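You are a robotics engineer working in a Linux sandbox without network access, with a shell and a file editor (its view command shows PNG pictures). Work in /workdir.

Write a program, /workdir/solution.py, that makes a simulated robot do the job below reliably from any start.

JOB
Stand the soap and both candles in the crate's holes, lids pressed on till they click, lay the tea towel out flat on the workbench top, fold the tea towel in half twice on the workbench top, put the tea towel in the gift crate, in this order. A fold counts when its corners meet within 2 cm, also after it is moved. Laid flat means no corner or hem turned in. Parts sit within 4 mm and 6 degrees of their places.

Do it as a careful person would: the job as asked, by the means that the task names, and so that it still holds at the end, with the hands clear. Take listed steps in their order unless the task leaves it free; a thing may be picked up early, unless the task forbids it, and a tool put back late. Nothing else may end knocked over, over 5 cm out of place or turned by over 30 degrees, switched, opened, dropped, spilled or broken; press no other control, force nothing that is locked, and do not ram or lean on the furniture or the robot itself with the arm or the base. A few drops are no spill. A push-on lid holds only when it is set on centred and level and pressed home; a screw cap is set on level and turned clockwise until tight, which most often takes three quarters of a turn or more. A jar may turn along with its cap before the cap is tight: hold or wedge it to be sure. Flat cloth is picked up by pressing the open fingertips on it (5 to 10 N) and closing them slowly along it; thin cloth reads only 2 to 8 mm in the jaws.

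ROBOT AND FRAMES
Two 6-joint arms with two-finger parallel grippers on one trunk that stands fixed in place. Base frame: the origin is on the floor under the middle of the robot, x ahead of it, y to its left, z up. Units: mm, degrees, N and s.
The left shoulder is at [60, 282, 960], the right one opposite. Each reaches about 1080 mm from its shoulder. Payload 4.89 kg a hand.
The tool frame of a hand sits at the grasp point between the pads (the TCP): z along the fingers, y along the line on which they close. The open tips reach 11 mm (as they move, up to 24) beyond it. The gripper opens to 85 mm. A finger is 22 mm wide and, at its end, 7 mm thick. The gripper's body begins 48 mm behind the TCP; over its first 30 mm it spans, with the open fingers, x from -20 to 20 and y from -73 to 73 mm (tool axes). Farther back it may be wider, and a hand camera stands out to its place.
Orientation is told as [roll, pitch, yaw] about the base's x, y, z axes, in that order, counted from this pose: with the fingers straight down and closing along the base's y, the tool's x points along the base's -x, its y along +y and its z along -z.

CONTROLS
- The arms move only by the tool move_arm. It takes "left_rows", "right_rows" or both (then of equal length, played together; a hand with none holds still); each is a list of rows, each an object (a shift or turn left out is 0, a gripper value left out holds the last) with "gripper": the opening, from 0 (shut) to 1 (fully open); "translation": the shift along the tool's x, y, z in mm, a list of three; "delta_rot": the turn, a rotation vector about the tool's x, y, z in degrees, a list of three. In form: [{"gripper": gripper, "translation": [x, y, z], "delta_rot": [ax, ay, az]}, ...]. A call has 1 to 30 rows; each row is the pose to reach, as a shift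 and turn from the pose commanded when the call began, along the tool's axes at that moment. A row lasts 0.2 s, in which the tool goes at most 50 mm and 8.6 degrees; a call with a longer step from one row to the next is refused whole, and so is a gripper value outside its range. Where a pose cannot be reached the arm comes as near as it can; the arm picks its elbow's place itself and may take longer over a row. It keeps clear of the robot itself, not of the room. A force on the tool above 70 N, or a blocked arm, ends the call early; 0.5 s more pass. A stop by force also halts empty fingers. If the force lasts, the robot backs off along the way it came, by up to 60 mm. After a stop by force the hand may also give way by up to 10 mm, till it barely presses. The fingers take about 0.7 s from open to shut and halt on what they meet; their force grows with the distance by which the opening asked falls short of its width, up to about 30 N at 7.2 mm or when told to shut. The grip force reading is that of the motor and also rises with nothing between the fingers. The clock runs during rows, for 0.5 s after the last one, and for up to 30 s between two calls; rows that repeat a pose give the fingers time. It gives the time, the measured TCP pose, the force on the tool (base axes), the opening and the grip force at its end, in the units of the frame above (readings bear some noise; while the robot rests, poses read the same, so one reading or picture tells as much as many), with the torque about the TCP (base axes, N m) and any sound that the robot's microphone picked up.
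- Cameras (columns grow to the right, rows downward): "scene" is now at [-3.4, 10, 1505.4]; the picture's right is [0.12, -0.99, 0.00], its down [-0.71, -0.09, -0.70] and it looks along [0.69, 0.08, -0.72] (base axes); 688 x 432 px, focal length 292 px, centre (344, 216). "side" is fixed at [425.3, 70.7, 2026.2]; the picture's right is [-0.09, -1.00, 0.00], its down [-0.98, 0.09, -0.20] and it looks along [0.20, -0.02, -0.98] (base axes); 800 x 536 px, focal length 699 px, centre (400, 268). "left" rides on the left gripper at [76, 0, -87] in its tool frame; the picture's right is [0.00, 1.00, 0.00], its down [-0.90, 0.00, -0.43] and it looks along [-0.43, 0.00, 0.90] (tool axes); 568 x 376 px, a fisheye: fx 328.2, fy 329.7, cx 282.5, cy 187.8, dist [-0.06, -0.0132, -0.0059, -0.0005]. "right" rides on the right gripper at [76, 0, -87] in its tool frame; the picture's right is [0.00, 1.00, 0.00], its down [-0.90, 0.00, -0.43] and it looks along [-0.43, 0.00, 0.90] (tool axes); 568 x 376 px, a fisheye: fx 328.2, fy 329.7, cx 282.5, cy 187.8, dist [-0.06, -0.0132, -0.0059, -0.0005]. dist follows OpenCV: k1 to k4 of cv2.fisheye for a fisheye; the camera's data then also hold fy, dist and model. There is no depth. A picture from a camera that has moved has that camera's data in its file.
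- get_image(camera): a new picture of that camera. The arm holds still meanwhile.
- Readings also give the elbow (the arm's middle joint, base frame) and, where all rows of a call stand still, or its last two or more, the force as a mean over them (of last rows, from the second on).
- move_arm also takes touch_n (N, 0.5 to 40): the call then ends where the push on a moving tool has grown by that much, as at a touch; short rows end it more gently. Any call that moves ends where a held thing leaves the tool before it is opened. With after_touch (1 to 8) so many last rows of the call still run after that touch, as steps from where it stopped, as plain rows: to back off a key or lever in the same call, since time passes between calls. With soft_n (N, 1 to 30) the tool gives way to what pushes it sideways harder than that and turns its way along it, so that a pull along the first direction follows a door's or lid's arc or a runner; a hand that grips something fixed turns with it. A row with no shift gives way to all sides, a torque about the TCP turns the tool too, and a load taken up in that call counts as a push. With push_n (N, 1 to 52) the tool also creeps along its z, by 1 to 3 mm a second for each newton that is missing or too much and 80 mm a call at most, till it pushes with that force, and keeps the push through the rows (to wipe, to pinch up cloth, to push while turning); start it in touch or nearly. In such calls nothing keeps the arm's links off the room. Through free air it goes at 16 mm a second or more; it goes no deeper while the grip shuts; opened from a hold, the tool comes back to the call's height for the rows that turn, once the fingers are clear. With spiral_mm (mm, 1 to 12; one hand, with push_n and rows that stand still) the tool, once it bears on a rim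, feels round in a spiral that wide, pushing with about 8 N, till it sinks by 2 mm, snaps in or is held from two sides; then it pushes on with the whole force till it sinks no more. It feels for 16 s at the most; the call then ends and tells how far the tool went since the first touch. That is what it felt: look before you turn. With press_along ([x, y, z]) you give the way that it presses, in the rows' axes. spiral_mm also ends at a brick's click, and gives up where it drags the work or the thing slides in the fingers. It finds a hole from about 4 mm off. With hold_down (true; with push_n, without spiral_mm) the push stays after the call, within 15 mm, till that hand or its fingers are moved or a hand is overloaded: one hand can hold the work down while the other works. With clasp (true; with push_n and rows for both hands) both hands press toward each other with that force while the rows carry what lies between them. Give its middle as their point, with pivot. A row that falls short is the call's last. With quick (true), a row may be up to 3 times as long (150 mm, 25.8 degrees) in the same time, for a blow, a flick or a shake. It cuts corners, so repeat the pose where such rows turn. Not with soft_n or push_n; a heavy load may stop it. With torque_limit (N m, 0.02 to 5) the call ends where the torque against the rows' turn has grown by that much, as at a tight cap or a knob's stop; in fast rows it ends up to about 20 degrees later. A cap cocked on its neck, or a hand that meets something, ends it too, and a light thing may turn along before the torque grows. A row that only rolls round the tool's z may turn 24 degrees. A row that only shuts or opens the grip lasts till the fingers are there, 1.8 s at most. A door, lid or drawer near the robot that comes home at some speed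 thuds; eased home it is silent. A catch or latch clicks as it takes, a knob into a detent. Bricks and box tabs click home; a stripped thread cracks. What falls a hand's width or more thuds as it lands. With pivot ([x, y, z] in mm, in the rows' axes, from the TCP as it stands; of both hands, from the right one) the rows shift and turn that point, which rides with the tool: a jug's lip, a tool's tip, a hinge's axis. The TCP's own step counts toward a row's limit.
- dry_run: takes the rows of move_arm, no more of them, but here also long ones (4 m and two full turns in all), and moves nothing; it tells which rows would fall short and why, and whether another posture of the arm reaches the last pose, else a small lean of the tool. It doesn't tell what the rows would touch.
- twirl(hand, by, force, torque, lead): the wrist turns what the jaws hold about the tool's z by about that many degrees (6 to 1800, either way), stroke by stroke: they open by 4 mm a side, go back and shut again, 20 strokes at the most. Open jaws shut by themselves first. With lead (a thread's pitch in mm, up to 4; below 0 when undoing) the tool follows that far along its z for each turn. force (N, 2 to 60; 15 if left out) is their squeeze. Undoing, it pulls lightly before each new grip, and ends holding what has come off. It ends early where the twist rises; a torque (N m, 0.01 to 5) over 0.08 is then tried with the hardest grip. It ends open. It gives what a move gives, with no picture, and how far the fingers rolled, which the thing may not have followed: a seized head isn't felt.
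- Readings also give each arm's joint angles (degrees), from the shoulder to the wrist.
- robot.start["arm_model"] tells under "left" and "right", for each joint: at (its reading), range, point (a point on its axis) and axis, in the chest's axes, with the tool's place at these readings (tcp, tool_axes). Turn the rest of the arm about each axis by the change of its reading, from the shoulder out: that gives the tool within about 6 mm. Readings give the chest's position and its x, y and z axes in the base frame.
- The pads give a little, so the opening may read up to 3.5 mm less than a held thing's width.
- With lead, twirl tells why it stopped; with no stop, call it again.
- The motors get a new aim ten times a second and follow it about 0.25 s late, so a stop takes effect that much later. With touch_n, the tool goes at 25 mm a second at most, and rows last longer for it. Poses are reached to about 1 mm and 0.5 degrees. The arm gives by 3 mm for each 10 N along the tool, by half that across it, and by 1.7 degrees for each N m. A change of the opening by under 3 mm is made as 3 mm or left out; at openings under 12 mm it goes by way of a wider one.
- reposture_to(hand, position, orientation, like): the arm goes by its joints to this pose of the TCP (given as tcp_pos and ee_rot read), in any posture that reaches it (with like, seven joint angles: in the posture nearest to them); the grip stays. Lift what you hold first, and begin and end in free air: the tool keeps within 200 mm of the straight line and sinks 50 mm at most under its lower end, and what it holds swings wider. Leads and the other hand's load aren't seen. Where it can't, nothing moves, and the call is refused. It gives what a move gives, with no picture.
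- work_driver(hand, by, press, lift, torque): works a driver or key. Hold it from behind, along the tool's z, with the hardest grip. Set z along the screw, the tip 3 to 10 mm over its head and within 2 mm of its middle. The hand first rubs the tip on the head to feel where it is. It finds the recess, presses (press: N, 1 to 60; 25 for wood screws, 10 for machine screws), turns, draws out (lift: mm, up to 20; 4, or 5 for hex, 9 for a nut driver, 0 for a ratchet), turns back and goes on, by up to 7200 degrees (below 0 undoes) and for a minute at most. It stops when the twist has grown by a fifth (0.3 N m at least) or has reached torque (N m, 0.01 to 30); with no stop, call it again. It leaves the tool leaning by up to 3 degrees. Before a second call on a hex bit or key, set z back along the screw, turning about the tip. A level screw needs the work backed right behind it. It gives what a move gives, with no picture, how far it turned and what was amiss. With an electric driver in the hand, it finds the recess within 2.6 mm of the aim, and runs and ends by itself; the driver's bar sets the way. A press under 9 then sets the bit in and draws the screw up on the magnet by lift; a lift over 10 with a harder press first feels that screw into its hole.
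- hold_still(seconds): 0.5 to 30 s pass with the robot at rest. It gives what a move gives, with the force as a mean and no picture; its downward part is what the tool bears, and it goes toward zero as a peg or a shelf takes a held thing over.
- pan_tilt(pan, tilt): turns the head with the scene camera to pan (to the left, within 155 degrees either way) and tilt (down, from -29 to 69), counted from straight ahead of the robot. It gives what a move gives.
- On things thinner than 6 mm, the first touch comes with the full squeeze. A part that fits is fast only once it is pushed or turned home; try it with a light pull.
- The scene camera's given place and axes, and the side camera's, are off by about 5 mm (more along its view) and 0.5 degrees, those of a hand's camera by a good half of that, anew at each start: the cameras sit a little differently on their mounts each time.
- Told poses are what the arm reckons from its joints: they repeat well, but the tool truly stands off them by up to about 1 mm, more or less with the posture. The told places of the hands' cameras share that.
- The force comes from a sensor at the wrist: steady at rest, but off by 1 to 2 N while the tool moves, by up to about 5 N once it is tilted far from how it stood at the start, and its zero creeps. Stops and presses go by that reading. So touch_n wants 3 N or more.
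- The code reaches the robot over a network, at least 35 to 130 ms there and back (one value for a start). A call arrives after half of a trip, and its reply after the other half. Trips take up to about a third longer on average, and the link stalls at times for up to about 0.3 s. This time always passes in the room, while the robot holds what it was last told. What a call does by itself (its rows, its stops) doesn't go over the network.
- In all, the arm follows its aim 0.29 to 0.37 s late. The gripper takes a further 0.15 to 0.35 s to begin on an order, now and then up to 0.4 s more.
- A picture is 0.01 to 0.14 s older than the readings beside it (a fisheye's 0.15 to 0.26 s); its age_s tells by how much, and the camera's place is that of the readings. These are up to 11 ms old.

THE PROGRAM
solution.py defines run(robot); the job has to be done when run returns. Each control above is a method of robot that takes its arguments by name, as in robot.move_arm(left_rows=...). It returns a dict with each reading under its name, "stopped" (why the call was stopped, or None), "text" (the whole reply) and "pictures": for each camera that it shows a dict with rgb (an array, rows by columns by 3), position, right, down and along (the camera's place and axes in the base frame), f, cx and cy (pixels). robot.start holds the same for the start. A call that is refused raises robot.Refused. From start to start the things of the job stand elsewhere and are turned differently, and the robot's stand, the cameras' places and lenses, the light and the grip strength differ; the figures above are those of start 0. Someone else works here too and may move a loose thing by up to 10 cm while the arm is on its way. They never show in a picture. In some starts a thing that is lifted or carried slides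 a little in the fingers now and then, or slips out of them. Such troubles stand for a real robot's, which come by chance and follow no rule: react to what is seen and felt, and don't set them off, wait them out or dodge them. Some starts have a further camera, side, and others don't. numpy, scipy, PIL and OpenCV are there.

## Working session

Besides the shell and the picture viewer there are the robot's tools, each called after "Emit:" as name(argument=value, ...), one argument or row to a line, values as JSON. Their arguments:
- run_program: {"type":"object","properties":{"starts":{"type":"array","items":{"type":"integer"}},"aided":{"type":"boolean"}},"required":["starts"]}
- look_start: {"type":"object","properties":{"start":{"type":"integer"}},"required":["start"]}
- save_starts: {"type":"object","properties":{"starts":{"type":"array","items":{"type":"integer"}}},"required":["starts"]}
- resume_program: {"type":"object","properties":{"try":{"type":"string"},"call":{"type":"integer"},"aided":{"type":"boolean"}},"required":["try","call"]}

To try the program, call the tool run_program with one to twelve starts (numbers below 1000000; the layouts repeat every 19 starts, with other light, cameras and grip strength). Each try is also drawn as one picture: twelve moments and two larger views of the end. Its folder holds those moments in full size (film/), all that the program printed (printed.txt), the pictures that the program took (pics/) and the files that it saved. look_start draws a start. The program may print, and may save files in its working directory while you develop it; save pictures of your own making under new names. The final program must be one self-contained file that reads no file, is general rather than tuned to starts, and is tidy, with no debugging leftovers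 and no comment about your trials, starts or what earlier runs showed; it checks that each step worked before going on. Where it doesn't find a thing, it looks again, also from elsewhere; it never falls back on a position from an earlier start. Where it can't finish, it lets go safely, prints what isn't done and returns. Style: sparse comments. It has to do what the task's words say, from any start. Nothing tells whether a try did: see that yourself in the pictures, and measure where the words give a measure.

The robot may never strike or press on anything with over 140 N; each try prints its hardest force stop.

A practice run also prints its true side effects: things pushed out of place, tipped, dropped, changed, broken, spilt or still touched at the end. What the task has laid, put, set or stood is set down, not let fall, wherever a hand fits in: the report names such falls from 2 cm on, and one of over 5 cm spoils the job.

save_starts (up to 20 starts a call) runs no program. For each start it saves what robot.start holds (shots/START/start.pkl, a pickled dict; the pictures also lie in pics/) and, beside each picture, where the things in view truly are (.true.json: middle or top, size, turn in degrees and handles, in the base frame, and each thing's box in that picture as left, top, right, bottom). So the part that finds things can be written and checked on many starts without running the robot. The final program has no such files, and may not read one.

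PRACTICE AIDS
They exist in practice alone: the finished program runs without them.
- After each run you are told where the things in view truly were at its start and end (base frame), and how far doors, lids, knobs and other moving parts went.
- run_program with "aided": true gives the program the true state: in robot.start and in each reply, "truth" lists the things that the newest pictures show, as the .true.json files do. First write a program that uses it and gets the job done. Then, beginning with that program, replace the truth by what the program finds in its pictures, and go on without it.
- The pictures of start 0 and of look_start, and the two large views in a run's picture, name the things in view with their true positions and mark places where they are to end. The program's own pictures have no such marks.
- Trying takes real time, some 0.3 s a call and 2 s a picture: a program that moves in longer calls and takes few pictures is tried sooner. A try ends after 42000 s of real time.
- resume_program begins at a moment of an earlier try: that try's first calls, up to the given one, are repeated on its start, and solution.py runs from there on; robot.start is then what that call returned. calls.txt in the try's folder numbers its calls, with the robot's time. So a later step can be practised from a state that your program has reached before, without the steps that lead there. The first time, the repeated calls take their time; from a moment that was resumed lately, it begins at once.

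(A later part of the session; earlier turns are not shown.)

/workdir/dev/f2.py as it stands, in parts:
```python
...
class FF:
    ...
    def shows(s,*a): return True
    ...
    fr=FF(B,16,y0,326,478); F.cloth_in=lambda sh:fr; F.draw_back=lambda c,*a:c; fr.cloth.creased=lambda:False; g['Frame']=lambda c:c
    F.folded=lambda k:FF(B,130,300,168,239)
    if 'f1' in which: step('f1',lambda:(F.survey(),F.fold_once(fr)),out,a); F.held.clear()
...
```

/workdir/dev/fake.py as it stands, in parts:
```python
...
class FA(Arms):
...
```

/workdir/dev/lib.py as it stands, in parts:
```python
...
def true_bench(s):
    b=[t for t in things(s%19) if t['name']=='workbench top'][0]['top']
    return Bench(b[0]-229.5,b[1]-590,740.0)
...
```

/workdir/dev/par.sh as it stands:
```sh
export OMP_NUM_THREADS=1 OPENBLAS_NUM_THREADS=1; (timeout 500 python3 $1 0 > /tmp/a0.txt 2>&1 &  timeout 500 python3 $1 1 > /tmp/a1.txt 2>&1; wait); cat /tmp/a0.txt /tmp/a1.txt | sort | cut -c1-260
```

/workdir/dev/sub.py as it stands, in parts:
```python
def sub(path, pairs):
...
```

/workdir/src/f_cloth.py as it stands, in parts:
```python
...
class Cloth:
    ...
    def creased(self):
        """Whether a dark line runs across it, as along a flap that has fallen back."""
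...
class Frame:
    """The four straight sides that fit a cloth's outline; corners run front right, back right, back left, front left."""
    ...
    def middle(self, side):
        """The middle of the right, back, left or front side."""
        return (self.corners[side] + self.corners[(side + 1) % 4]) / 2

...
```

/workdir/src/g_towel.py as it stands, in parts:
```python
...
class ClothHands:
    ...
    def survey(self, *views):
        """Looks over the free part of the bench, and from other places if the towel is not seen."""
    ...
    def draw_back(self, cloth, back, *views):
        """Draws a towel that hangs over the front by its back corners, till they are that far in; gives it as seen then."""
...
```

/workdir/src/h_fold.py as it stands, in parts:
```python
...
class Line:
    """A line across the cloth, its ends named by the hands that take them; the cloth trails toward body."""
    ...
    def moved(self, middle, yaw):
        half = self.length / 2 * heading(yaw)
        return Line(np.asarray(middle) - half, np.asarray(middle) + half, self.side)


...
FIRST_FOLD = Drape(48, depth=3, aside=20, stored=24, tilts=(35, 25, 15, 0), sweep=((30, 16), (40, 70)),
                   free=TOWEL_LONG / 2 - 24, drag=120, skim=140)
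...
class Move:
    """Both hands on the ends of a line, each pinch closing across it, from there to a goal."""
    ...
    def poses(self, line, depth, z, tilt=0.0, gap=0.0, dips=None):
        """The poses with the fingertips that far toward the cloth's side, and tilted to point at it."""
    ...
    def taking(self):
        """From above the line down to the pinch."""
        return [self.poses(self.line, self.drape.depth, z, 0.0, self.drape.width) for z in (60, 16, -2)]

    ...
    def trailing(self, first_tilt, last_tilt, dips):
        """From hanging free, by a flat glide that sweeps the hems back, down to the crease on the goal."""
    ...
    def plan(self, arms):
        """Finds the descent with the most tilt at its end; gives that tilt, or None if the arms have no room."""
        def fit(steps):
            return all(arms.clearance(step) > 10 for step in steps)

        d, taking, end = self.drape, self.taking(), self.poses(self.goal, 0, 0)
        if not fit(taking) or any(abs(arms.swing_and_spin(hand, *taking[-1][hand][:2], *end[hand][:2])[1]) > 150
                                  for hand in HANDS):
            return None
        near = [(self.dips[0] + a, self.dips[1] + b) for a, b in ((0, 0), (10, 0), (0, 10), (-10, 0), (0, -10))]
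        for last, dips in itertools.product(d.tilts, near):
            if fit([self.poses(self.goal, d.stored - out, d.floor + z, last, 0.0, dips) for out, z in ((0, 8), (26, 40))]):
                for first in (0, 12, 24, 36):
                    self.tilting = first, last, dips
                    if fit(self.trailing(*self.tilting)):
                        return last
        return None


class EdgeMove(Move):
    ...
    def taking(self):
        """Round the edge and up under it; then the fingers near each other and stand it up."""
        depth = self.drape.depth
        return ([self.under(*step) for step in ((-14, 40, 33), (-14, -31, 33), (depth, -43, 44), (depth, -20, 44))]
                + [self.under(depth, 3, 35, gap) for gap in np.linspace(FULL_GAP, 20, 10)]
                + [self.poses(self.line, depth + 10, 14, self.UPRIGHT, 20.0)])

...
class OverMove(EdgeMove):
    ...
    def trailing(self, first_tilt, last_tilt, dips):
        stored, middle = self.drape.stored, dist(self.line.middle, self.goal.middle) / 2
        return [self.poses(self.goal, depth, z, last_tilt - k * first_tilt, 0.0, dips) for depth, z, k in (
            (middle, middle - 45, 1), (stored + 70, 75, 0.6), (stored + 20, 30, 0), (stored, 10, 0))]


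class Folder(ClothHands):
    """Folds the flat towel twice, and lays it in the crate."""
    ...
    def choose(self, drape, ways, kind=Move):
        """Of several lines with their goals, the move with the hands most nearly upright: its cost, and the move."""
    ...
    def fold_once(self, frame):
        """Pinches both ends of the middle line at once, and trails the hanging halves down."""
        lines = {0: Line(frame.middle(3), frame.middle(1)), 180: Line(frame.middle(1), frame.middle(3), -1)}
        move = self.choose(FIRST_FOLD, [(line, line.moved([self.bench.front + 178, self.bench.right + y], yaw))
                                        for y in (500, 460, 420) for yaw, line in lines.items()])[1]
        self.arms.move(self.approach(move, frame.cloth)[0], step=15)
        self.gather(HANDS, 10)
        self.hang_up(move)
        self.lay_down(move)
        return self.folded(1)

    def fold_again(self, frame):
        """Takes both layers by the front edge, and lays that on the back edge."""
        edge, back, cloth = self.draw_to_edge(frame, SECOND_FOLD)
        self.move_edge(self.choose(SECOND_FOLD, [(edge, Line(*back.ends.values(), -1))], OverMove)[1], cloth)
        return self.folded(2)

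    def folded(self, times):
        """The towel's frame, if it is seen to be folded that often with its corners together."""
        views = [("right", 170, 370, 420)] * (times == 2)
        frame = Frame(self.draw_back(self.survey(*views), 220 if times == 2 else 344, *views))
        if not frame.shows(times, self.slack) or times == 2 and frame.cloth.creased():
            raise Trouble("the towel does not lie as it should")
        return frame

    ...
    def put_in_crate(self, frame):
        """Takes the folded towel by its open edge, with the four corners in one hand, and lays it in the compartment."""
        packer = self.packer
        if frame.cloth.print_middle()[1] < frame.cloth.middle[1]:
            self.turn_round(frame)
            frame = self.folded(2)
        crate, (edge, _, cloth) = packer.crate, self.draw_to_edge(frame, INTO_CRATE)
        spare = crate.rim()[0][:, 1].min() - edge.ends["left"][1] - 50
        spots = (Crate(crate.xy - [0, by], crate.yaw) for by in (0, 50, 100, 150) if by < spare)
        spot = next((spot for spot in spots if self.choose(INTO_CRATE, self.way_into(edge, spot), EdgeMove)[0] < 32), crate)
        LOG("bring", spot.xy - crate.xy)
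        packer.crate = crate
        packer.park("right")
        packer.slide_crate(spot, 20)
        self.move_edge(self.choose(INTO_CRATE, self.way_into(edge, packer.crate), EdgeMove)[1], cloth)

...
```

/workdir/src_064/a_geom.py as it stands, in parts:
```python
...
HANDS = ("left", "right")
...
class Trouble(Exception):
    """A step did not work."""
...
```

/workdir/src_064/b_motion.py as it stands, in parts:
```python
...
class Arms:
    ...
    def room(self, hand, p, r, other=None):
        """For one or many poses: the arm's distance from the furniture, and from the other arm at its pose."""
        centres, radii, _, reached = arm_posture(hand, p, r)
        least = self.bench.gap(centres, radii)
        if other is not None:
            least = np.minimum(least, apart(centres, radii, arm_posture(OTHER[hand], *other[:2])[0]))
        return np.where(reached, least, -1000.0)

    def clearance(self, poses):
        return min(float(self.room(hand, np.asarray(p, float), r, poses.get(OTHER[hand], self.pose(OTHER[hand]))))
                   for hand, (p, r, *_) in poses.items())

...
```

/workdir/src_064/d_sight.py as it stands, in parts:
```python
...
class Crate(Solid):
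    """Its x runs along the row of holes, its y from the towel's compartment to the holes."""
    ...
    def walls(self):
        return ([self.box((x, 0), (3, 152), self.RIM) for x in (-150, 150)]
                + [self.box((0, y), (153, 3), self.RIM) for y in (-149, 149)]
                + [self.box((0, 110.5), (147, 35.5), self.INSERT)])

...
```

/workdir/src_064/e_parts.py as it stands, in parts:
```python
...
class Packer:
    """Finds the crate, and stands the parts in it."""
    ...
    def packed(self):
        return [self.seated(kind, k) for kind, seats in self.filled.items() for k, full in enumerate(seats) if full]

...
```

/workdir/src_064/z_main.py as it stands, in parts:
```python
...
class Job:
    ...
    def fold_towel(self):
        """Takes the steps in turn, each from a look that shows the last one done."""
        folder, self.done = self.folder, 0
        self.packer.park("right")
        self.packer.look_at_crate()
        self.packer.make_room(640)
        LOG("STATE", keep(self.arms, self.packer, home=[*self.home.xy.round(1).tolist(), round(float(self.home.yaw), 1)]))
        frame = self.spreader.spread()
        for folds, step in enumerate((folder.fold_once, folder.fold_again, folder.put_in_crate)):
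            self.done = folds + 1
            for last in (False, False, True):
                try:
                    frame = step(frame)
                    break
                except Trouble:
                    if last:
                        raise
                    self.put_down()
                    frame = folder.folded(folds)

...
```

```bash
cd /workdir/dev; export PYTHONPATH=.:$PYTHONPATH; cat > ed.py <<'EOF'
from sub import sub
sub('../src/h_fold.py',[
('return self.folded(1)','return self.checked(HALVED)'),
('return self.folded(2)','return self.checked(QUARTERED)'),
('frame = self.folded(2)','frame = self.checked(QUARTERED)'),
(('    def folded(self, times):','            raise Trouble("the towel does not lie'),'''    def checked(self, stage):
        """The towel's frame, if it is seen to lie at that stage with its corners in their places."""
        views = [("right", 170, 370, 420)] * (stage == QUARTERED)
        frame = Frame(self.draw_back(self.survey(*views), 220 if stage == QUARTERED else 344, *views))
        if not frame.shows(stage, self.slack) or stage == QUARTERED and frame.cloth.creased():
'''),
])
sub('../src/z_main.py',[
('for folds, step in','for stage, step in'),('self.done = folds + 1','self.done = stage + 1'),('folder.folded(folds)','folder.checked(stage)')])
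sub('f2.py',[('F.folded=','F.checked=')])
EOF
python3 ed.py; cd ..; cat dev/fake.py; STEPS=trail,edge,over,wipe,f1,f2,turn,crate,out bash dev/par.sh dev/f2.py;  cat /tmp/a0.txt /tmp/a1.txt | sort | sed 's/room.*home//' | cut -c1-220
```

```text
from lib import *
import builtins
g=Arms.play.__globals__
g['LOG']=lambda *a:None; g['TW']=lambda *a:None
class FR:
    start={}
    class Refused(Exception): pass
class FA(Arms):
    def __init__(s,B):
        super().__init__(FR); s.bench=B; s.state={'stopped':None}; s.least=1e9; s.rows=0; s.taut=None
        for h in HANDS: s.put(h,np.array([B.front-70,SIDE[h]*330,1060.]),tool()); s.state[h+'_finger_gap']=85; s.state[h+'_wrist_force']=[0,0,0]
    def put(s,h,p,r):
        s.state[h+'_tcp_pos']=np.array(p); s.state[h+'_ee_rot']=Rotation.from_matrix(r@FINGERS_DOWN.T).as_euler('xyz',degrees=True)
    def play(s,rows,**o):
        for row in rows:
            s.least=min(s.least,s.clearance(row)); s.rows+=1
            for h,(p,r,*gp) in row.items():
                s.put(h,p,r)
                if gp: s.state[h+"_finger_gap"]=max(gp[0],2.4)
            if 'touch_n' in o and s.taut and dist(s.pos('left'),s.pos('right'))>s.taut[0]: s.taut.pop(0); return 'touch'
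    def fingers(s,gaps,**o):
        for h,v in gaps.items(): s.state[h+'_finger_gap']=max(v[-1],2.4)
    def call(s,*a,**k): return s.state
    def shot(s,c): return 'shot'
def benches():
    return sorted({(round(true_bench(s).front),round(true_bench(s).right)) for s in range(19)})
def world(f,r):
    B=Bench(f,r,740.); a=FA(B); P=Packer(a); P.crate=Crate((f+210,r+640+153),90); B.loose=P.crate.walls(); return B,a,P
def corner(B,x,y,inw,left=True):
    e,h=heading(inw+45),heading(inw-45)
    return Corner(np.array([B.front+x,B.right+y],float),heading(inw),*( (h,e) if left else (e,h)),80)
class FC:
    found=True
    def __init__(s,cs): s.corners=cs
    def covers(s,xy): return [True]
    def end_toward(s,w): return max(s.corners,key=lambda c:c.tip@w)

def _ex(s,cs):
    s.corners=cs; s.outline=np.array([c.tip+d for c in cs for d in ([0,0],[40,60],[90,100],[150,110])]).repeat(30,0); s.real=np.ones(len(s.outline),bool); s.middle=s.outline.mean(0) if cs else 0
FC.__init__=_ex
FC.rim_at=lambda s,t:Corner(t,heading(-80))
 0 568 -530 room 18(0s) trail 29(1s) take 51(0s) trail 29(1s) take 42(0s) survey 78(0s) edge 32(0s) lay 21(1s) edge 32(0s) over 22(1s) brush 11(0s) 0 wipe 16(0s) f1 21(5s) f2 20(2s) turn 41(0s) crate 18(14s) out 17(1s) home 18(0s) 0 [(180,(-10,10),(24,25,(-10,
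 1 518 -380 room 18(1s) trail 20(1s) take 21(0s) trail 27(1s) take 27(0s) survey 11(0s) edge 44(0s) lay 21(1s) edge 44(0s) over 22(1s) brush 13(1s) 0 wipe 16(0s) f1 20(7s) f2 20(2s) turn 41(0s) crate 18(4s) out 18(1s) home 18(1s) 0 [(0,(10,-10),(36,35,(20,-10)
 2 418 -580 room 17(1s) trail 20(1s) take 36(0s) trail 24(1s) take 29(0s) survey 85(0s) edge 21(0s) lay 21(1s) edge 21(0s) over 21(1s) brush 11(0s) 0 wipe 16(0s) f1 12(5s) f2 20(2s) turn 41(0s) crate 18(2s) out 18(1s) home 17(1s) 0 [(180,(-10,10),(36,35,(-10,2
 3 468 -480 room 31(0s) trail 20(1s) take 21(0s) trail 22(1s) take 13(0s) survey 42(0s) edge 22(0s) lay 22(1s) edge 22(0s) over 22(1s) brush 10(0s) 0 wipe 16(0s) f1 17(6s) f2 20(2s) turn 41(0s) crate 20(2s) out 21(1s) home 31(0s) 0 [(180,(-10,10),(24,35,(-10,2
 4 518 -480 room 83(0s) trail 20(1s) take 39(0s) trail 27(1s) take 28(0s) survey 43(0s) edge 28(0s) lay 24(1s) edge 28(0s) over 24(1s) brush 11(0s) 0 wipe 16(0s) f1 21(4s) f2 20(2s) turn 41(0s) crate 20(14s) out 20(1s) home 21(0s) 0 [(180,(-10,10),(24,35,(-10,
 5 518 -480 room 33(1s) trail 20(1s) take 39(0s) trail 27(1s) take 28(0s) survey 42(0s) edge 22(0s) lay 22(1s) edge 22(0s) over 22(1s) brush 10(0s) 0 wipe 16(0s) f1 17(4s) f2 20(2s) turn 41(0s) crate 20(2s) out 28(1s) home 33(1s) 0 [(180,(-10,10),(24,35,(-10,2
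 6 418 -430 room 18(0s) trail 20(1s) take 21(0s) trail 22(1s) take 12(0s) survey 17(0s) edge 47(0s) lay 22(1s) edge 47(0s) over 23(1s) brush 12(0s) 0 wipe 16(0s) f1 24(8s) f2 20(2s) turn 41(0s) crate 18(7s) out 17(1s) home 18(0s) 0 [(0,(10,-10),(24,35,(20,-10)
 7 418 -530 room 18(0s) trail 20(1s) take 21(0s) trail 24(1s) take 15(0s) survey 78(0s) edge 37(0s) lay 22(1s) edge 37(0s) over 23(1s) brush 10(0s) 1 wipe 16(0s) f1 22(7s) f2 20(2s) turn 41(0s) crate 18(6s) out 17(1s) home 18(0s) 0 [(180,(-10,10),(24,35,(-10,2
 8 518 -480 room 17(0s) trail 20(1s) take 39(0s) trail 27(1s) take 28(0s) survey 42(0s) edge 22(0s) lay 22(1s) edge 22(0s) over 22(1s) brush 10(0s) 0 wipe 16(0s) f1 17(4s) f2 20(2s) turn 41(0s) crate 18(14s) out 17(1s) home 17(0s) 0 [(180,(-10,10),(24,35,(-10,
 9 468 -480 room 18(1s) trail 20(1s) take 21(0s) trail 22(1s) take 13(0s) survey 42(0s) edge 22(0s) lay 22(1s) edge 22(0s) over 22(1s) brush 10(0s) 0 wipe 16(0s) f1 17(6s) f2 20(2s) turn 41(0s) crate 18(2s) out 18(1s) home 18(1s) 0 [(180,(-10,10),(24,35,(-10,2
10 418 -480 room 84(0s) trail 20(1s) take 21(0s) trail 24(1s) take 14(0s) survey 42(0s) edge 27(0s) lay 24(1s) edge 27(0s) over 24(1s) brush 11(0s) 0 wipe 16(0s) f1 23(8s) f2 20(2s) turn 41(0s) crate 20(2s) out 20(1s) home 31(0s) 0 [(0,(10,-10),(36,35,(20,-10)
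11 468 -380 room 18(0s) trail 20(1s) take 21(0s) trail 27(1s) take 23(1s) survey 7(0s) edge 43(0s) lay 22(1s) edge 43(0s) over 24(1s) brush 12(1s) 0 wipe 11(0s) f1 17(7s) f2 18(2s) turn 41(0s) crate 18(14s) out 17(1s) home 18(0s) 0 [(0,(10,-10),(24,35,(20,-10)
12 418 -480 room 18(0s) trail 20(1s) take 21(0s) trail 23(1s) take 14(0s) survey 42(0s) edge 22(0s) lay 22(1s) edge 22(0s) over 22(1s) brush 11(0s) 0 wipe 16(0s) f1 17(8s) f2 20(2s) turn 41(0s) crate 18(5s) out 17(1s) home 18(0s) 0 [(0,(10,-10),(36,35,(20,-10)
13 418 -380 room 18(0s) trail 20(1s) take 21(0s) trail 23(1s) take 9(0s) survey 12(0s) edge 42(0s) lay 22(1s) edge 42(0s) over 20(1s) brush 11(1s) 0 wipe 10(0s) f1 21(8s) f2 16(2s) turn 37(0s) crate 17(2s) out 18(1s) home 18(0s) 0 [(0,(10,-10),(24,35,(20,-10))
14 418 -430 room 18(0s) trail 20(1s) take 21(0s) trail 22(1s) take 12(0s) survey 17(0s) edge 47(0s) lay 22(1s) edge 47(0s) over 23(1s) brush 12(0s) 0 wipe 16(0s) f1 24(8s) f2 20(2s) turn 41(0s) crate 18(7s) out 17(1s) home 18(0s) 0 [(0,(10,-10),(24,35,(20,-10)
15 468 -480 room 18(1s) trail 20(1s) take 21(0s) trail 22(1s) take 13(0s) survey 42(0s) edge 22(0s) lay 22(1s) edge 22(0s) over 22(1s) brush 10(0s) 0 wipe 16(0s) f1 17(6s) f2 20(2s) turn 41(0s) crate 18(2s) out 18(1s) home 18(1s) 0 [(180,(-10,10),(24,35,(-10,2
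16 568 -480 room 83(0s) trail 20(1s) take 53(0s) trail 27(1s) take 50(0s) survey 43(0s) edge 28(0s) lay 24(1s) edge 28(0s) over 25(1s) brush 11(0s) 0 wipe 16(0s) f1 22(5s) f2 20(2s) turn 41(0s) crate 20(2s) out 28(1s) home 31(0s) 0 [(180,(-10,10),(24,25,(-10,2
17 468 -530 room 18(0s) trail 20(1s) take 39(0s) trail 24(1s) take 29(0s) survey 78(0s) edge 35(0s) lay 22(1s) edge 35(0s) over 22(1s) brush 11(0s) 0 wipe 16(0s) f1 23(5s) f2 20(2s) turn 41(0s) crate 18(2s) out 18(1s) home 18(0s) 0 [(180,(-10,10),(24,35,(-10,2
18 418 -530 room 52(1s) trail 20(1s) take 21(0s) trail 24(1s) take 15(0s) survey 78(0s) edge 37(0s) lay 22(1s) edge 37(0s) over 23(1s) brush 10(0s) 1 wipe 16(0s) f1 22(6s) f2 20(2s) turn 41(0s) crate 20(2s) out 18(1s) home 51(1s) 0 [(180,(-10,10),(24,35,(-10,2
 0 568 -530  18(0s) 0 [(180,(-10,10),(24,25,(-10,20))),(90,(0,0),(0,-10,(0,0))),(([0.,-50.]),),(90,(0,0),(36,0,(0,0)))]
 1 518 -380  18(1s) 0 [(0,(10,-10),(36,35,(20,-10))),(90,(0,0),(0,-10,(0,0))),(([0.,0.]),),(90,(0,-10),(36,24,(0,-20)))]
 2 418 -580  17(1s) 0 [(180,(-10,10),(36,35,(-10,20))),(90,(0,10),(0,-10,(0,10))),(([0.,0.]),),(90,(0,10),(12,24,(0,10)))]
 3 468 -480  31(0s) 0 [(180,(-10,10),(24,35,(-10,20))),(90,(0,0),(0,-10,(0,0))),(([0.,0.]),),(90,(0,0),(12,24,(0,0)))]
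 4 518 -480  21(0s) 0 [(180,(-10,10),(24,35,(-10,20))),(90,(0,0),(0,-10,(0,0))),(([0.,-50.]),),(90,(0,0),(36,0,(0,0)))]
 5 518 -480  33(1s) 0 [(180,(-10,10),(24,35,(-10,20))),(90,(0,0),(0,-10,(0,0))),(([0.,0.]),),(90,(0,0),(24,24,(0,0)))]
 6 418 -430  18(0s) 0 [(0,(10,-10),(24,35,(20,-10))),(90,(0,0),(0,-10,(0,0))),(([0.,0.]),),(90,(0,0),(36,0,(0,0)))]
 7 418 -530  18(0s) 0 [(180,(-10,10),(24,35,(-10,20))),(90,(0,10),(0,-10,(0,10))),(([0.,0.]),),(90,(0,10),(24,0,(0,10)))]
 8 518 -480  17(0s) 0 [(180,(-10,10),(24,35,(-10,20))),(90,(0,0),(0,-10,(0,0))),(([0.,-50.]),),(90,(0,0),(36,0,(0,0)))]
 9 468 -480  18(1s) 0 [(180,(-10,10),(24,35,(-10,20))),(90,(0,0),(0,-10,(0,0))),(([0.,0.]),),(90,(0,0),(24,24,(0,0)))]
10 418 -480  31(0s) 0 [(0,(10,-10),(36,35,(20,-10))),(90,(0,0),(0,-10,(0,0))),(([0.,0.]),),(90,(0,0),(12,24,(0,0)))]
11 468 -380  18(0s) 0 [(0,(10,-10),(24,35,(20,-10))),(90,(0,0),(0,-10,(0,0))),(([0.,-50.]),),(90,(0,0),(36,0,(0,-10)))]
12 418 -480  18(0s) 0 [(0,(10,-10),(36,35,(20,-10))),(90,(0,0),(0,-10,(0,0))),(([0.,0.]),),(90,(0,0),(24,0,(0,0)))]
13 418 -380  18(0s) 0 [(0,(10,-10),(24,35,(20,-10))),(90,(0,0),(0,-10,(0,0))),(([0.,0.]),),(90,(0,0),(36,24,(0,0)))]
14 418 -430  18(0s) 0 [(0,(10,-10),(24,35,(20,-10))),(90,(0,0),(0,-10,(0,0))),(([0.,0.]),),(90,(0,0),(36,0,(0,0)))]
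15 468 -480  18(1s) 0 [(180,(-10,10),(24,35,(-10,20))),(90,(0,0),(0,-10,(0,0))),(([0.,0.]),),(90,(0,0),(24,24,(0,0)))]
16 568 -480  31(0s) 0 [(180,(-10,10),(24,25,(-10,20))),(90,(0,0),(0,-10,(0,0))),(([0.,0.]),),(90,(0,0),(36,24,(0,0)))]
17 468 -530  18(0s) 0 [(180,(-10,10),(24,35,(-10,20))),(90,(0,0),(0,-10,(0,0))),(([0.,0.]),),(90,(0,0),(12,24,(0,0)))]
18 418 -530  51(1s) 0 [(180,(-10,10),(24,35,(-10,20))),(90,(0,10),(0,-10,(0,10))),(([0.,0.]),),(90,(0,10),(12,24,(0,10)))]
```

```bash
cd /workdir; grep -h "c273 frame\|c479 frame" runs/064_start54/log.txt; cat > dev/f3.py <<'EOF'
from fake import *
for s in (0,16,1,4,11):
    B=true_bench(s); a=FA(B); P=Packer(a); P.crate=Crate((B.front+200,B.right+640+153),-90); P.filled={k:[True]*len(v) for k,v in P.filled.items()}; B.loose=P.crate.walls()+P.packed()
    F=Folder(a,P); out=[]
    for x0 in (8,16,20,24,30,40):
        o=np.array([B.front+x0,B.right+101]); c=o+np.array([[0,0],[328,0],[328,478],[0,478]])
        m=lambda k:(c[k]+c[(k+1)%4])/2
        lines={0:Line(m(3),m(1)),180:Line(m(1),m(3),-1)}
        cost,mv=F.choose(FIRST_FOLD,[(l,l.moved([B.front+178,B.right+y],yaw)) for y in (500,460,420) for yaw,l in lines.items()])
        cl=[max(min(a.clearance(st) for st in Move(FIRST_FOLD,lines[y],lines[y],d,t).taking()) for t in itertools.product((0,180),repeat=2)) for y,d in ((180,(-10,10)),(180,(-20,20)),(180,(-20,10)),(0,(10,-10)))]
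        print(s,round(B.front),x0,mv and (round(mv.line.yaw),mv.dips,mv.tilting),np.round(cl))
EOF
PYTHONPATH=dev:$PYTHONPATH python3 dev/f3.py
```

```text
642 c273 frame [11.7, 96.0] [330.4, 479.8, 325.6, 480.1] skew 1.4 stray 2.9 blunt [4.1, 2.9, 1.7, 3.8] hearts [2.2, 3.0, 4.0, 4.0]
1134 c479 frame [18.7, 117.2] [326.7, 480.9, 327.5, 476.7] skew 4.4 stray 2.9 blunt [4.4, 1.6, 2.4, 3.2] hearts [2.2, 2.2, 4.0, 5.0]
0 568 8 (180, (-20, 20), (36, 35, (-30, 20))) [   29.    48.    29. -1000.]
0 568 16 (180, (-20, 20), (36, 35, (-30, 20))) [   21.    40.    21. -1000.]
0 568 20 (180, (-20, 20), (36, 35, (-30, 20))) [   17.    36.    17. -1000.]
0 568 24 (180, (-20, 20), (36, 35, (-30, 20))) [   13.    32.    13. -1000.]
0 568 30 (180, (-20, 20), (36, 35, (-30, 20))) [    7.    26.     7. -1000.]
0 568 40 (180, (-20, 20), (36, 35, (-30, 20))) [   -3.    16.    -3. -1000.]
16 568 8 (180, (-30, 20), (12, 35, (-30, 30))) [   29.    48.    29. -1000.]
16 568 16 (180, (-30, 20), (12, 35, (-30, 30))) [   21.    40.    21. -1000.]
16 568 20 (180, (-30, 20), (12, 35, (-30, 30))) [   17.    36.    17. -1000.]
16 568 24 (180, (-30, 20), (12, 35, (-30, 30))) [   13.    32.    13. -1000.]
16 568 30 (180, (-30, 20), (12, 35, (-30, 30))) [    7.    26.     7. -1000.]
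16 568 40 (180, (-30, 20), (12, 35, (-30, 30))) [   -3.    16.    -3. -1000.]
1 518 8 (0, (10, -10), (36, 35, (20, -10))) [29. 48. 29. 29.]
1 518 16 (0, (10, -10), (36, 35, (20, -10))) [21. 40. 21. 21.]
1 518 20 (0, (10, -10), (36, 35, (20, -10))) [17. 36. 17. 17.]
1 518 24 (0, (10, -10), (36, 35, (20, -10))) [13. 32. 13. 13.]
1 518 30 (0, (20, -10), (36, 35, (20, -10))) [ 7. 26.  7.  7.]
1 518 40 (0, (20, -10), (36, 35, (20, -10))) [-3. 16. -3. -3.]
4 518 8 (180, (-10, 10), (36, 35, (-10, 20))) [   29.    48.    29. -1000.]
4 518 16 (180, (-10, 10), (36, 35, (-10, 20))) [   21.    40.    21. -1000.]
4 518 20 (180, (-10, 10), (36, 35, (-10, 20))) [   17.    36.    17. -1000.]
4 518 24 (180, (-10, 10), (36, 35, (-10, 20))) [   13.    32.    13. -1000.]
4 518 30 (180, (-10, 20), (36, 35, (-10, 20))) [    7.    26.     7. -1000.]
4 518 40 (180, (-10, 20), (36, 35, (-10, 20))) [   -3.    16.    -3. -1000.]
11 468 8 (0, (10, -10), (36, 35, (20, -10))) [29. 48. 29. 29.]
11 468 16 (0, (10, -10), (36, 35, (20, -10))) [21. 40. 21. 21.]
11 468 20 (0, (10, -10), (36, 35, (20, -10))) [17. 36. 17. 17.]
11 468 24 (0, (10, -10), (36, 35, (20, -10))) [13. 32. 13. 13.]
11 468 30 (0, (20, 0), (36, 35, (20, -10))) [ 7. 26.  7.  7.]
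11 468 40 (0, (20, -10), (36, 35, (20, -10))) [-3. 16. -3. -3.]
```

```bash
cd /workdir; cat > dev/f3.py <<'EOF'
from fake import *
for s in (0,16):
    B=true_bench(s); a=FA(B); P=Packer(a); P.crate=Crate((B.front+200,B.right+640+153),-90); P.filled={k:[True]*len(v) for k,v in P.filled.items()}; B.loose=P.crate.walls()+P.packed()
    F=Folder(a,P); out=[]
    o=np.array([B.front+16,B.right+101]); c=o+np.array([[0,0],[328,0],[328,478],[0,478]])
    m=lambda k:(c[k]+c[(k+1)%4])/2
    l=Line(m(1),m(3),-1); print('body',l.body)
    for y in (500,460,420):
      for t in ((0,180),(180,0),(0,0),(180,180)):
        mv=Move(FIRST_FOLD,l,l.moved([B.front+178,B.right+y],180),(-10,10),t); d=FIRST_FOLD
        tk=min(a.clearance(st) for st in mv.taking())
        if tk<0: continue
        for first,last in ((24,35),(36,35),(24,25),(36,25),(36,15)):
            dips=(-10,20)
            rm=lambda st:[int(a.room(h,*st[h][:2])) for h in HANDS]+[int(a.clearance(st))]
            print(s,y,t,first,last,[rm(mv.poses(mv.goal,d.stored-o_,z,last,0.,dips)) for o_,z in((0,8),(26,40))],[int(a.clearance(st)) for st in mv.trailing(first,last,dips)])
EOF
PYTHONPATH=dev:$PYTHONPATH python3 dev/f3.py
```

```text
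body [-0. -1.]
0 500 (0, 180) 24 35 [[28, 26, 25], [48, -1000, -1000]] [9, 12, 15, 19, 23, 25]
0 500 (0, 180) 36 35 [[28, 26, 25], [48, -1000, -1000]] [0, 4, 16, 19, 23, 25]
0 500 (0, 180) 24 25 [[43, 41, 23], [65, 44, 25]] [9, 12, 15, 18, 22, 23]
0 500 (0, 180) 36 25 [[43, 41, 23], [65, 44, 25]] [0, 4, 15, 18, 22, 23]
0 500 (0, 180) 36 15 [[57, 43, 23], [82, 44, 24]] [0, 4, 15, 18, 21, 23]
0 500 (180, 180) 24 35 [[28, 26, 3], [48, -1000, -1000]] [-11, -11, -7, -3, 1, 3]
0 500 (180, 180) 36 35 [[28, 26, 3], [48, -1000, -1000]] [-20, -20, -7, -2, 1, 3]
0 500 (180, 180) 24 25 [[43, 41, 1], [65, 44, 3]] [-11, -11, -7, -3, 0, 1]
0 500 (180, 180) 36 25 [[43, 41, 1], [65, 44, 3]] [-20, -20, -7, -3, 0, 1]
0 500 (180, 180) 36 15 [[57, 43, 0], [82, 44, 2]] [-20, -20, -7, -3, 0, 0]
0 460 (0, 180) 24 35 [[28, 26, 22], [60, 43, 24]] [-1000, -1000, 15, 17, 21, 22]
0 460 (0, 180) 36 35 [[28, 26, 22], [60, 43, 24]] [-3, 0, 16, 17, 21, 22]
0 460 (0, 180) 24 25 [[43, 41, 21], [75, 44, 22]] [-1000, -1000, 15, 17, 20, 21]
0 460 (0, 180) 36 25 [[43, 41, 21], [75, 44, 22]] [-3, 0, 15, 17, 20, 21]
0 460 (0, 180) 36 15 [[57, 43, 20], [89, 44, 22]] [-3, 0, 15, 17, 19, 20]
0 460 (180, 180) 24 35 [[28, 26, 0], [60, 43, 1]] [-1000, -1000, -7, -5, -1, 0]
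0 460 (180, 180) 36 35 [[28, 26, 0], [60, 43, 1]] [-23, -23, -10, -5, -1, 0]
0 460 (180, 180) 24 25 [[43, 41, -1], [75, 44, 0]] [-1000, -1000, -7, -5, -2, -1]
0 460 (180, 180) 36 25 [[43, 41, -1], [75, 44, 0]] [-23, -23, -9, -5, -2, -1]
0 460 (180, 180) 36 15 [[57, 43, -1], [89, 44, 0]] [-23, -23, -8, -5, -2, -1]
0 420 (0, 180) 24 35 [[28, 26, 20], [60, 43, 21]] [-1000, -1000, 15, 16, 18, 20]
0 420 (0, 180) 36 35 [[28, 26, 20], [60, 43, 21]] [-1000, -1000, 16, 16, 18, 20]
0 420 (0, 180) 24 25 [[43, 41, 19], [75, 44, 20]] [-1000, -1000, 15, 15, 18, 19]
0 420 (0, 180) 36 25 [[43, 41, 19], [75, 44, 20]] [-1000, -1000, 16, 15, 18, 19]
0 420 (0, 180) 36 15 [[57, 43, 18], [89, 44, 20]] [-1000, -1000, 15, 15, 17, 18]
0 420 (180, 180) 24 35 [[28, 26, -2], [60, 43, 0]] [-1000, -1000, -10, -6, -3, -2]
0 420 (180, 180) 36 35 [[28, 26, -2], [60, 43, 0]] [-1000, -1000, -13, -6, -3, -2]
0 420 (180, 180) 24 25 [[43, 41, -3], [75, 44, -1]] [-1000, -1000, -8, -6, -4, -3]
0 420 (180, 180) 36 25 [[43, 41, -3], [75, 44, -1]] [-1000, -1000, -12, -6, -4, -3]
0 420 (180, 180) 36 15 [[57, 43, -3], [89, 44, -2]] [-1000, -1000, -10, -6, -4, -3]
body [-0. -1.]
16 500 (0, 180) 24 35 [[28, -1000, -1000], [48, -1000, -1000]] [9, 16, 16, 22, -1000, -1000]
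16 500 (0, 180) 36 35 [[28, -1000, -1000], [48, -1000, -1000]] [7, 10, 17, 22, -1000, -1000]
16 500 (0, 180) 24 25 [[43, 41, 27], [65, -1000, -1000]] [9, 16, 16, 21, 25, 27]
16 500 (0, 180) 36 25 [[43, 41, 27], [65, -1000, -1000]] [7, 10, 16, 21, 25, 27]
16 500 (0, 180) 36 15 [[57, 43, 26], [82, 44, 28]] [7, 10, 16, 21, 25, 26]
16 500 (180, 180) 24 35 [[28, -1000, -1000], [48, -1000, -1000]] [-9, -9, -6, 0, -1000, -1000]
16 500 (180, 180) 36 35 [[28, -1000, -1000], [48, -1000, -1000]] [-15, -15, -5, 0, -1000, -1000]
16 500 (180, 180) 24 25 [[43, 41, 5], [65, -1000, -1000]] [-9, -9, -6, 0, 3, 5]
16 500 (180, 180) 36 25 [[43, 41, 5], [65, -1000, -1000]] [-15, -15, -6, 0, 3, 5]
16 500 (180, 180) 36 15 [[57, 43, 4], [82, 44, 6]] [-15, -15, -6, -1, 2, 4]
16 460 (0, 180) 24 35 [[28, 26, 26], [60, -1000, -1000]] [9, 15, 15, 19, 24, 26]
16 460 (0, 180) 36 35 [[28, 26, 26], [60, -1000, -1000]] [1, 5, 16, 20, 24, 26]
16 460 (0, 180) 24 25 [[43, 41, 24], [75, 44, 26]] [9, 15, 15, 19, 23, 24]
16 460 (0, 180) 36 25 [[43, 41, 24], [75, 44, 26]] [1, 5, 15, 19, 23, 24]
16 460 (0, 180) 36 15 [[57, 43, 23], [89, 44, 25]] [1, 5, 15, 19, 22, 23]
16 460 (180, 180) 24 35 [[28, 26, 3], [60, -1000, -1000]] [-10, -10, -7, -2, 2, 3]
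16 460 (180, 180) 36 35 [[28, 26, 3], [60, -1000, -1000]] [-19, -19, -7, -2, 2, 3]
16 460 (180, 180) 24 25 [[43, 41, 2], [75, 44, 4]] [-10, -10, -7, -3, 0, 2]
16 460 (180, 180) 36 25 [[43, 41, 2], [75, 44, 4]] [-19, -19, -7, -3, 0, 2]
16 460 (180, 180) 36 15 [[57, 43, 1], [89, 44, 3]] [-19, -19, -7, -3, 0, 1]
16 420 (0, 180) 24 35 [[28, 26, 23], [60, 43, 25]] [-1000, -1000, 15, 17, 21, 23]
16 420 (0, 180) 36 35 [[28, 26, 23], [60, 43, 25]] [-2, 0, 15, 18, 21, 23]
16 420 (0, 180) 24 25 [[43, 41, 21], [75, 44, 23]] [-1000, -1000, 15, 17, 20, 21]
16 420 (0, 180) 36 25 [[43, 41, 21], [75, 44, 23]] [-2, 0, 15, 17, 20, 21]
16 420 (0, 180) 36 15 [[57, 43, 21], [89, 44, 23]] [-2, 0, 15, 17, 20, 21]
16 420 (180, 180) 24 35 [[28, 26, 0], [60, 43, 2]] [-1000, -1000, -7, -4, 0, 0]
16 420 (180, 180) 36 35 [[28, 26, 0], [60, 43, 2]] [-22, -22, -9, -4, 0, 0]
16 420 (180, 180) 24 25 [[43, 41, 0], [75, 44, 1]] [-1000, -1000, -7, -5, -1, 0]
16 420 (180, 180) 36 25 [[43, 41, 0], [75, 44, 1]] [-22, -22, -9, -5, -1, 0]
16 420 (180, 180) 36 15 [[57, 43, 0], [89, 44, 0]] [-22, -22, -8, -5, -2, 0]
```

```bash
cd /workdir; cat > dev/f3.py <<'EOF'
from fake import *
for s in (0,16):
    B=true_bench(s); a=FA(B); P=Packer(a); P.crate=Crate((B.front+200,B.right+640+153),-90); P.filled={k:[True]*len(v) for k,v in P.filled.items()}; B.loose=P.crate.walls()+P.packed()
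    F=Folder(a,P); out=[]
    o=np.array([B.front+16,B.right+101]); c=o+np.array([[0,0],[328,0],[328,478],[0,478]])
    m=lambda k:(c[k]+c[(k+1)%4])/2
    l=Line(m(1),m(3),-1)
    for x,y in itertools.product((178,172),(500,480,460)):
        mv=Move(FIRST_FOLD,l,l.moved([B.front+x,B.right+y],180),(-10,10),(0,180)); d=FIRST_FOLD
        for dips in ((-10,20),(-10,10)):
          print(s,x,y,dips,[ [int(a.room(h,*st[h][:2])) for h in HANDS]+[int(a.clearance(st))] for first in (24,27,30,33) for st in mv.trailing(first,25,dips)[:1]],[int(min(a.clearance(mv.poses(mv.goal,d.stored-o_,z,last,0.,dips)) for o_,z in((0,8),(26,40)))) for last in (35,25,15)])
EOF
PYTHONPATH=dev:$PYTHONPATH python3 dev/f3.py
```

```text
0 178 500 (-10, 20) [[132, 9, 9], [137, 12, 10], [143, 15, 9], [148, 19, 5]] [-1000, 23, 23]
0 178 500 (-10, 10) [[132, -34, -34], [137, -28, -28], [143, -21, -21], [148, -14, -14]] [-1000, -1000, -1000]
0 178 480 (-10, 20) [[-1000, 9, -1000], [117, 12, 5], [123, 15, 5], [128, 19, 2]] [24, 22, 22]
0 178 480 (-10, 10) [[-1000, -34, -1000], [117, -28, -28], [123, -21, -21], [128, -14, -14]] [-1000, -1000, 23]
0 178 460 (-10, 20) [[-1000, 9, -1000], [-1000, 12, -1000], [103, 15, 0], [108, 19, 0]] [22, 21, 20]
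0 178 460 (-10, 10) [[-1000, -34, -1000], [-1000, -28, -1000], [103, -21, -21], [108, -14, -14]] [-1000, -1000, 23]
0 172 500 (-10, 20) [[132, 14, 11], [137, 17, 11], [143, 20, 10], [148, 24, 6]] [-1000, 24, 23]
0 172 500 (-10, 10) [[132, -31, -31], [137, -26, -26], [143, -20, -20], [148, -13, -13]] [-1000, -1000, 29]
0 172 480 (-10, 20) [[-1000, 14, -1000], [117, 17, 6], [123, 20, 6], [128, 24, 3]] [24, 22, 22]
0 172 480 (-10, 10) [[-1000, -31, -1000], [117, -26, -26], [123, -20, -20], [128, -13, -13]] [-1000, -1000, 29]
0 172 460 (-10, 20) [[-1000, 14, -1000], [-1000, 17, -1000], [103, 20, 1], [108, 24, 1]] [22, 21, 21]
0 172 460 (-10, 10) [[-1000, -31, -1000], [-1000, -26, -1000], [103, -20, -20], [108, -13, -13]] [-1000, -1000, 29]
16 178 500 (-10, 20) [[132, 9, 9], [137, 12, 12], [143, 15, 15], [148, 19, 11]] [-1000, -1000, 26]
16 178 500 (-10, 10) [[132, -34, -34], [137, -28, -28], [143, -21, -21], [148, -14, -14]] [-1000, -1000, -1000]
16 178 480 (-10, 20) [[112, 9, 9], [117, 12, 12], [123, 15, 13], [128, 19, 8]] [-1000, -1000, 25]
16 178 480 (-10, 10) [[112, -34, -34], [117, -28, -28], [123, -21, -21], [128, -14, -14]] [-1000, -1000, -1000]
16 178 460 (-10, 20) [[92, 9, 9], [97, 12, 12], [103, 15, 10], [108, 19, 6]] [-1000, 24, 23]
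16 178 460 (-10, 10) [[92, -34, -34], [97, -28, -28], [103, -21, -21], [108, -14, -14]] [-1000, -1000, -1000]
16 172 500 (-10, 20) [[132, 14, 14], [137, 17, 16], [143, 20, 16], [148, 24, 12]] [-1000, -1000, 26]
16 172 500 (-10, 10) [[132, -31, -31], [137, -26, -26], [143, -20, -20], [148, -13, -13]] [-1000, -1000, -1000]
16 172 480 (-10, 20) [[112, 14, 14], [117, 17, 16], [123, 20, 14], [128, 24, 10]] [-1000, 26, 25]
16 172 480 (-10, 10) [[112, -31, -31], [117, -26, -26], [123, -20, -20], [128, -13, -13]] [-1000, -1000, -1000]
16 172 460 (-10, 20) [[92, 14, 13], [97, 17, 14], [103, 20, 11], [108, 24, 7]] [-1000, 24, 24]
16 172 460 (-10, 10) [[92, -31, -31], [97, -26, -26], [103, -20, -20], [108, -13, -13]] [-1000, -1000, -1000]
```

```bash
cd /workdir; sed -i 's/for first in (0, 12, 24, 36):/for first in (0, 12, 24, 28, 36):/; s/self.bench.front + 178, self.bench.right + y/self.bench.front + 176, self.bench.right + y/' src/h_fold.py; cat > dev/f3.py <<'EOF'
from fake import *
for s in (0,16,1,4):
  for w in (630,645,700):
    B=true_bench(s); a=FA(B); P=Packer(a); P.crate=Crate((B.front+200,B.right+w+153),-90); P.filled={k:[True]*len(v) for k,v in P.filled.items()}; B.loose=P.crate.walls()+P.packed()
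    F=Folder(a,P); out=[]
    for x0 in (16,):
        o=np.array([B.front+x0,B.right+w-539]); c=o+np.array([[0,0],[328,0],[328,478],[0,478]])
        m=lambda k:(c[k]+c[(k+1)%4])/2
        lines={0:Line(m(3),m(1)),180:Line(m(1),m(3),-1)}
        cost,mv=F.choose(FIRST_FOLD,[(l,l.moved([B.front+176,B.right+y],yaw)) for y in (500,460,420) for yaw,l in lines.items()])
        print(s,round(B.front),w,mv and (round(mv.line.yaw),mv.dips,mv.tilting,mv.goal.middle[1]-B.right))
EOF
PYTHONPATH=dev:$PYTHONPATH python3 dev/f3.py; for r in 052 055; do python3 dev/folds.py $r 2>/dev/null | grep -A1 "^[0-9]" | grep -v "^--" | cut -c1-120 | paste - - ; done
```

```text
0 568 630 (180, (-10, 10), (24, 25, (-10, 20)), np.float64(500.0))
0 568 645 (180, (-10, 10), (24, 25, (-10, 20)), np.float64(500.0))
0 568 700 (180, (-10, 10), (24, 25, (-10, 20)), np.float64(500.0))
16 568 630 (180, (-10, 10), (24, 25, (-10, 20)), np.float64(460.0))
16 568 645 (180, (-10, 10), (24, 25, (-10, 20)), np.float64(460.0))
16 568 700 (180, (-10, 10), (24, 25, (-10, 20)), np.float64(460.0))
1 518 630 (0, (10, -10), (36, 35, (20, -10)), np.float64(500.0))
1 518 645 (0, (10, -10), (36, 35, (20, -10)), np.float64(500.0))
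1 518 700 (0, (10, -10), (36, 35, (20, -10)), np.float64(500.0))
4 518 630 (180, (-10, 10), (24, 35, (-10, 20)), np.float64(500.0))
4 518 645 (180, (-10, 10), (24, 35, (-10, 20)), np.float64(500.0))
4 518 700 (180, (-10, 10), (24, 35, (-10, 20)), np.float64(500.0))
19 1634 c690 180(0,180)(-20,20)(36,35,(-30,20))	     c711 s [[7,0],[7,1],[322,-2]] top 12 [334,240,327,238] 0 3 5
20 425 c193 0(180,0)(10,-10)(36,35,(20,-10))	     c214 s [[2,-4],[1,0],[-324,0]] top 10 [326,239,328,240] 2 3 5
20 782 c343 1(180,0)(10,-10)(36,35,(20,-10))	     c364 s [[-2,0],[-3,4],[327,0]] top 13 [329,238,328,242] 0 2 4
20 1193 c510 0(180,0)(10,-10)(36,35,(20,-10))	     c531 s [[-1,4],[2,4],[323,-18]] top 17 [327,238,329,233] 0 3 7
20 1454 c620 -1(180,0)(10,-10)(36,35,(20,-10))	     c641 s [[-6,6],[-1,16],[321,-16]] top 17 [328,238,330,239] 1 2 4
20 1924 c807 -1(180,0)(10,-10)(24,35,(20,-10))	     c828 s [[-10,-2],[-9,2],[-326,-6]] top 15 [335,239,329,237] 0 3 4
22 1122 c494 0(180,0)(10,-10)(36,35,(20,-10))	     c515 s [[-2,0],[-6,0],[-324,-2]] top 11 [333,239,328,240] 0 4 3
23 634 c292 -178(0,180)(-10,10)(24,35,(-10,20))	     c313 s [[14,0],[8,6],[326,-2]] top 20 [337,242,331,240] 2 4 6
24 1754 c742 179(0,180)(-10,10)(36,35,(-10,20))	     c763 s [[16,-4],[18,-6],[321,4]] top 18 [343,234,324,241] 0 9 11
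26 424 c193 1(180,0)(10,0)(36,35,(20,0))	     c214 s [[2,0],[0,-2],[328,1]] top 6 [331,239,330,240] 4 2 2
27 1588 c679 -179(0,180)(-10,10)(36,35,(-10,20))	     c700 s [[-6,-1],[-20,3],[-310,-6]] top 19 [333,240,330,241] 4 8 12
27 1944 c832 -179(0,180)(-10,10)(36,35,(-10,20))	     c853 s [[14,-2],[12,-11],[324,-6]] top 12 [335,239,333,238] 4 6 8
28 437 c194 0(180,0)(10,-10)(36,35,(20,-10))	     c215 s [[20,-14],[2,-4],[328,2]] top 10 [331,240,329,240] 0 3 4
28 1363 c584 179(0,180)(-10,10)(36,35,(-10,20))	       c594 TROUBLE stopped in row 4 (left hand): the held thing left the tool; the comman
28 1555 c677 0(180,0)(10,-10)(36,35,(20,-10))	       c687 TROUBLE stopped in row 5 (right hand): the held thing left the tool; the comma
28 1760 c768 0(180,0)(10,-10)(36,35,(20,-10))	     c789 s [[-4,4],[-4,0],[-326,4]] top 15 [327,239,332,241] 4 6 5
28 2133 c928 1(180,0)(10,-10)(36,35,(20,-10))	     c949 s [[10,4],[8,-2],[326,6]] top 11 [333,238,328,235] 1 5 5
29 480 c218 0(180,0)(10,0)(36,35,(20,0))	     c239 s [[-2,-2],[-6,-2],[-322,-1]] top 11 [331,240,328,241] 2 4 4
21 533 c252 -179(0,180)(-10,10)(36,35,(-10,20))	     c274 s [[-2,0],[-4,-8],[-324,0]] top 15 [332,240,331,240] 6 4 4
22 430 c198 -180(0,180)(-10,10)(36,35,(-10,20))	     c220 s [[-2,8],[2,16],[322,-8]] top 21 [328,238,326,237] 1 6 4
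22 758 c344 179(0,180)(-10,10)(36,35,(-10,20))	     c366 s [[-10,6],[-6,-4],[-328,10]] top 15 [336,237,328,238] 4 4 5
25 408 c196 0(180,0)(10,-10)(36,35,(20,-10))	     c218 s [[-29,-12],[3,-4],[-325,0]] top 26 [328,237,323,234] 2 4 6
25 974 c435 -1(180,0)(10,-10)(36,35,(20,-10))	     c466 s [[2,2],[5,-6],[324,2]] top 16 [330,238,330,239] 0 3 6
29 454 c210 0(180,0)(10,0)(36,35,(20,0))	     c232 s [[-2,-2],[-2,-2],[-324,-3]] top 10 [327,239,329,240] 1 3 4
31 560 c244 0(180,0)(10,-10)(36,35,(20,-10))	     c293 s [[16,4],[14,-14],[328,-4]] top 18 [333,238,331,237] 4 5 7
32 459 c200 0(180,0)(10,-10)(36,35,(20,-10))	     c222 s [[2,2],[5,-1],[324,5]] top 12 [332,237,329,241] 2 3 4
34 415 c195 -180(0,180)(-10,10)(36,35,(-10,20))	     c217 s [[2,-2],[3,-4],[325,2]] top 20 [329,239,333,241] 2 9 13
34 729 c325 -179(0,180)(-10,10)(36,35,(-10,20))	     c347 s [[-2,-3],[-2,-5],[326,0]] top 19 [327,240,333,242] 1 8 12
35 421 c195 -180(0,180)(-30,20)(12,35,(-30,30))	       c205 TROUBLE stopped in row 4 (left hand): the held thing left the tool; the comman
35 598 c277 179(0,180)(-30,20)(12,35,(-30,30))	     c308 s [[-41,-12],[9,8],[-329,4]] top 27 [330,244,327,215] 1 4 4
37 397 c191 179(0,180)(-10,10)(36,35,(-10,20))	     c213 s [[4,0],[2,4],[-326,-3]] top 10 [332,238,330,239] 4 3 4
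38 427 c194 180(0,180)(-20,20)(36,35,(-30,20))	     c216 s [[3,0],[-1,-1],[327,-2]] top 7 [329,239,330,240] 2 2 4
```

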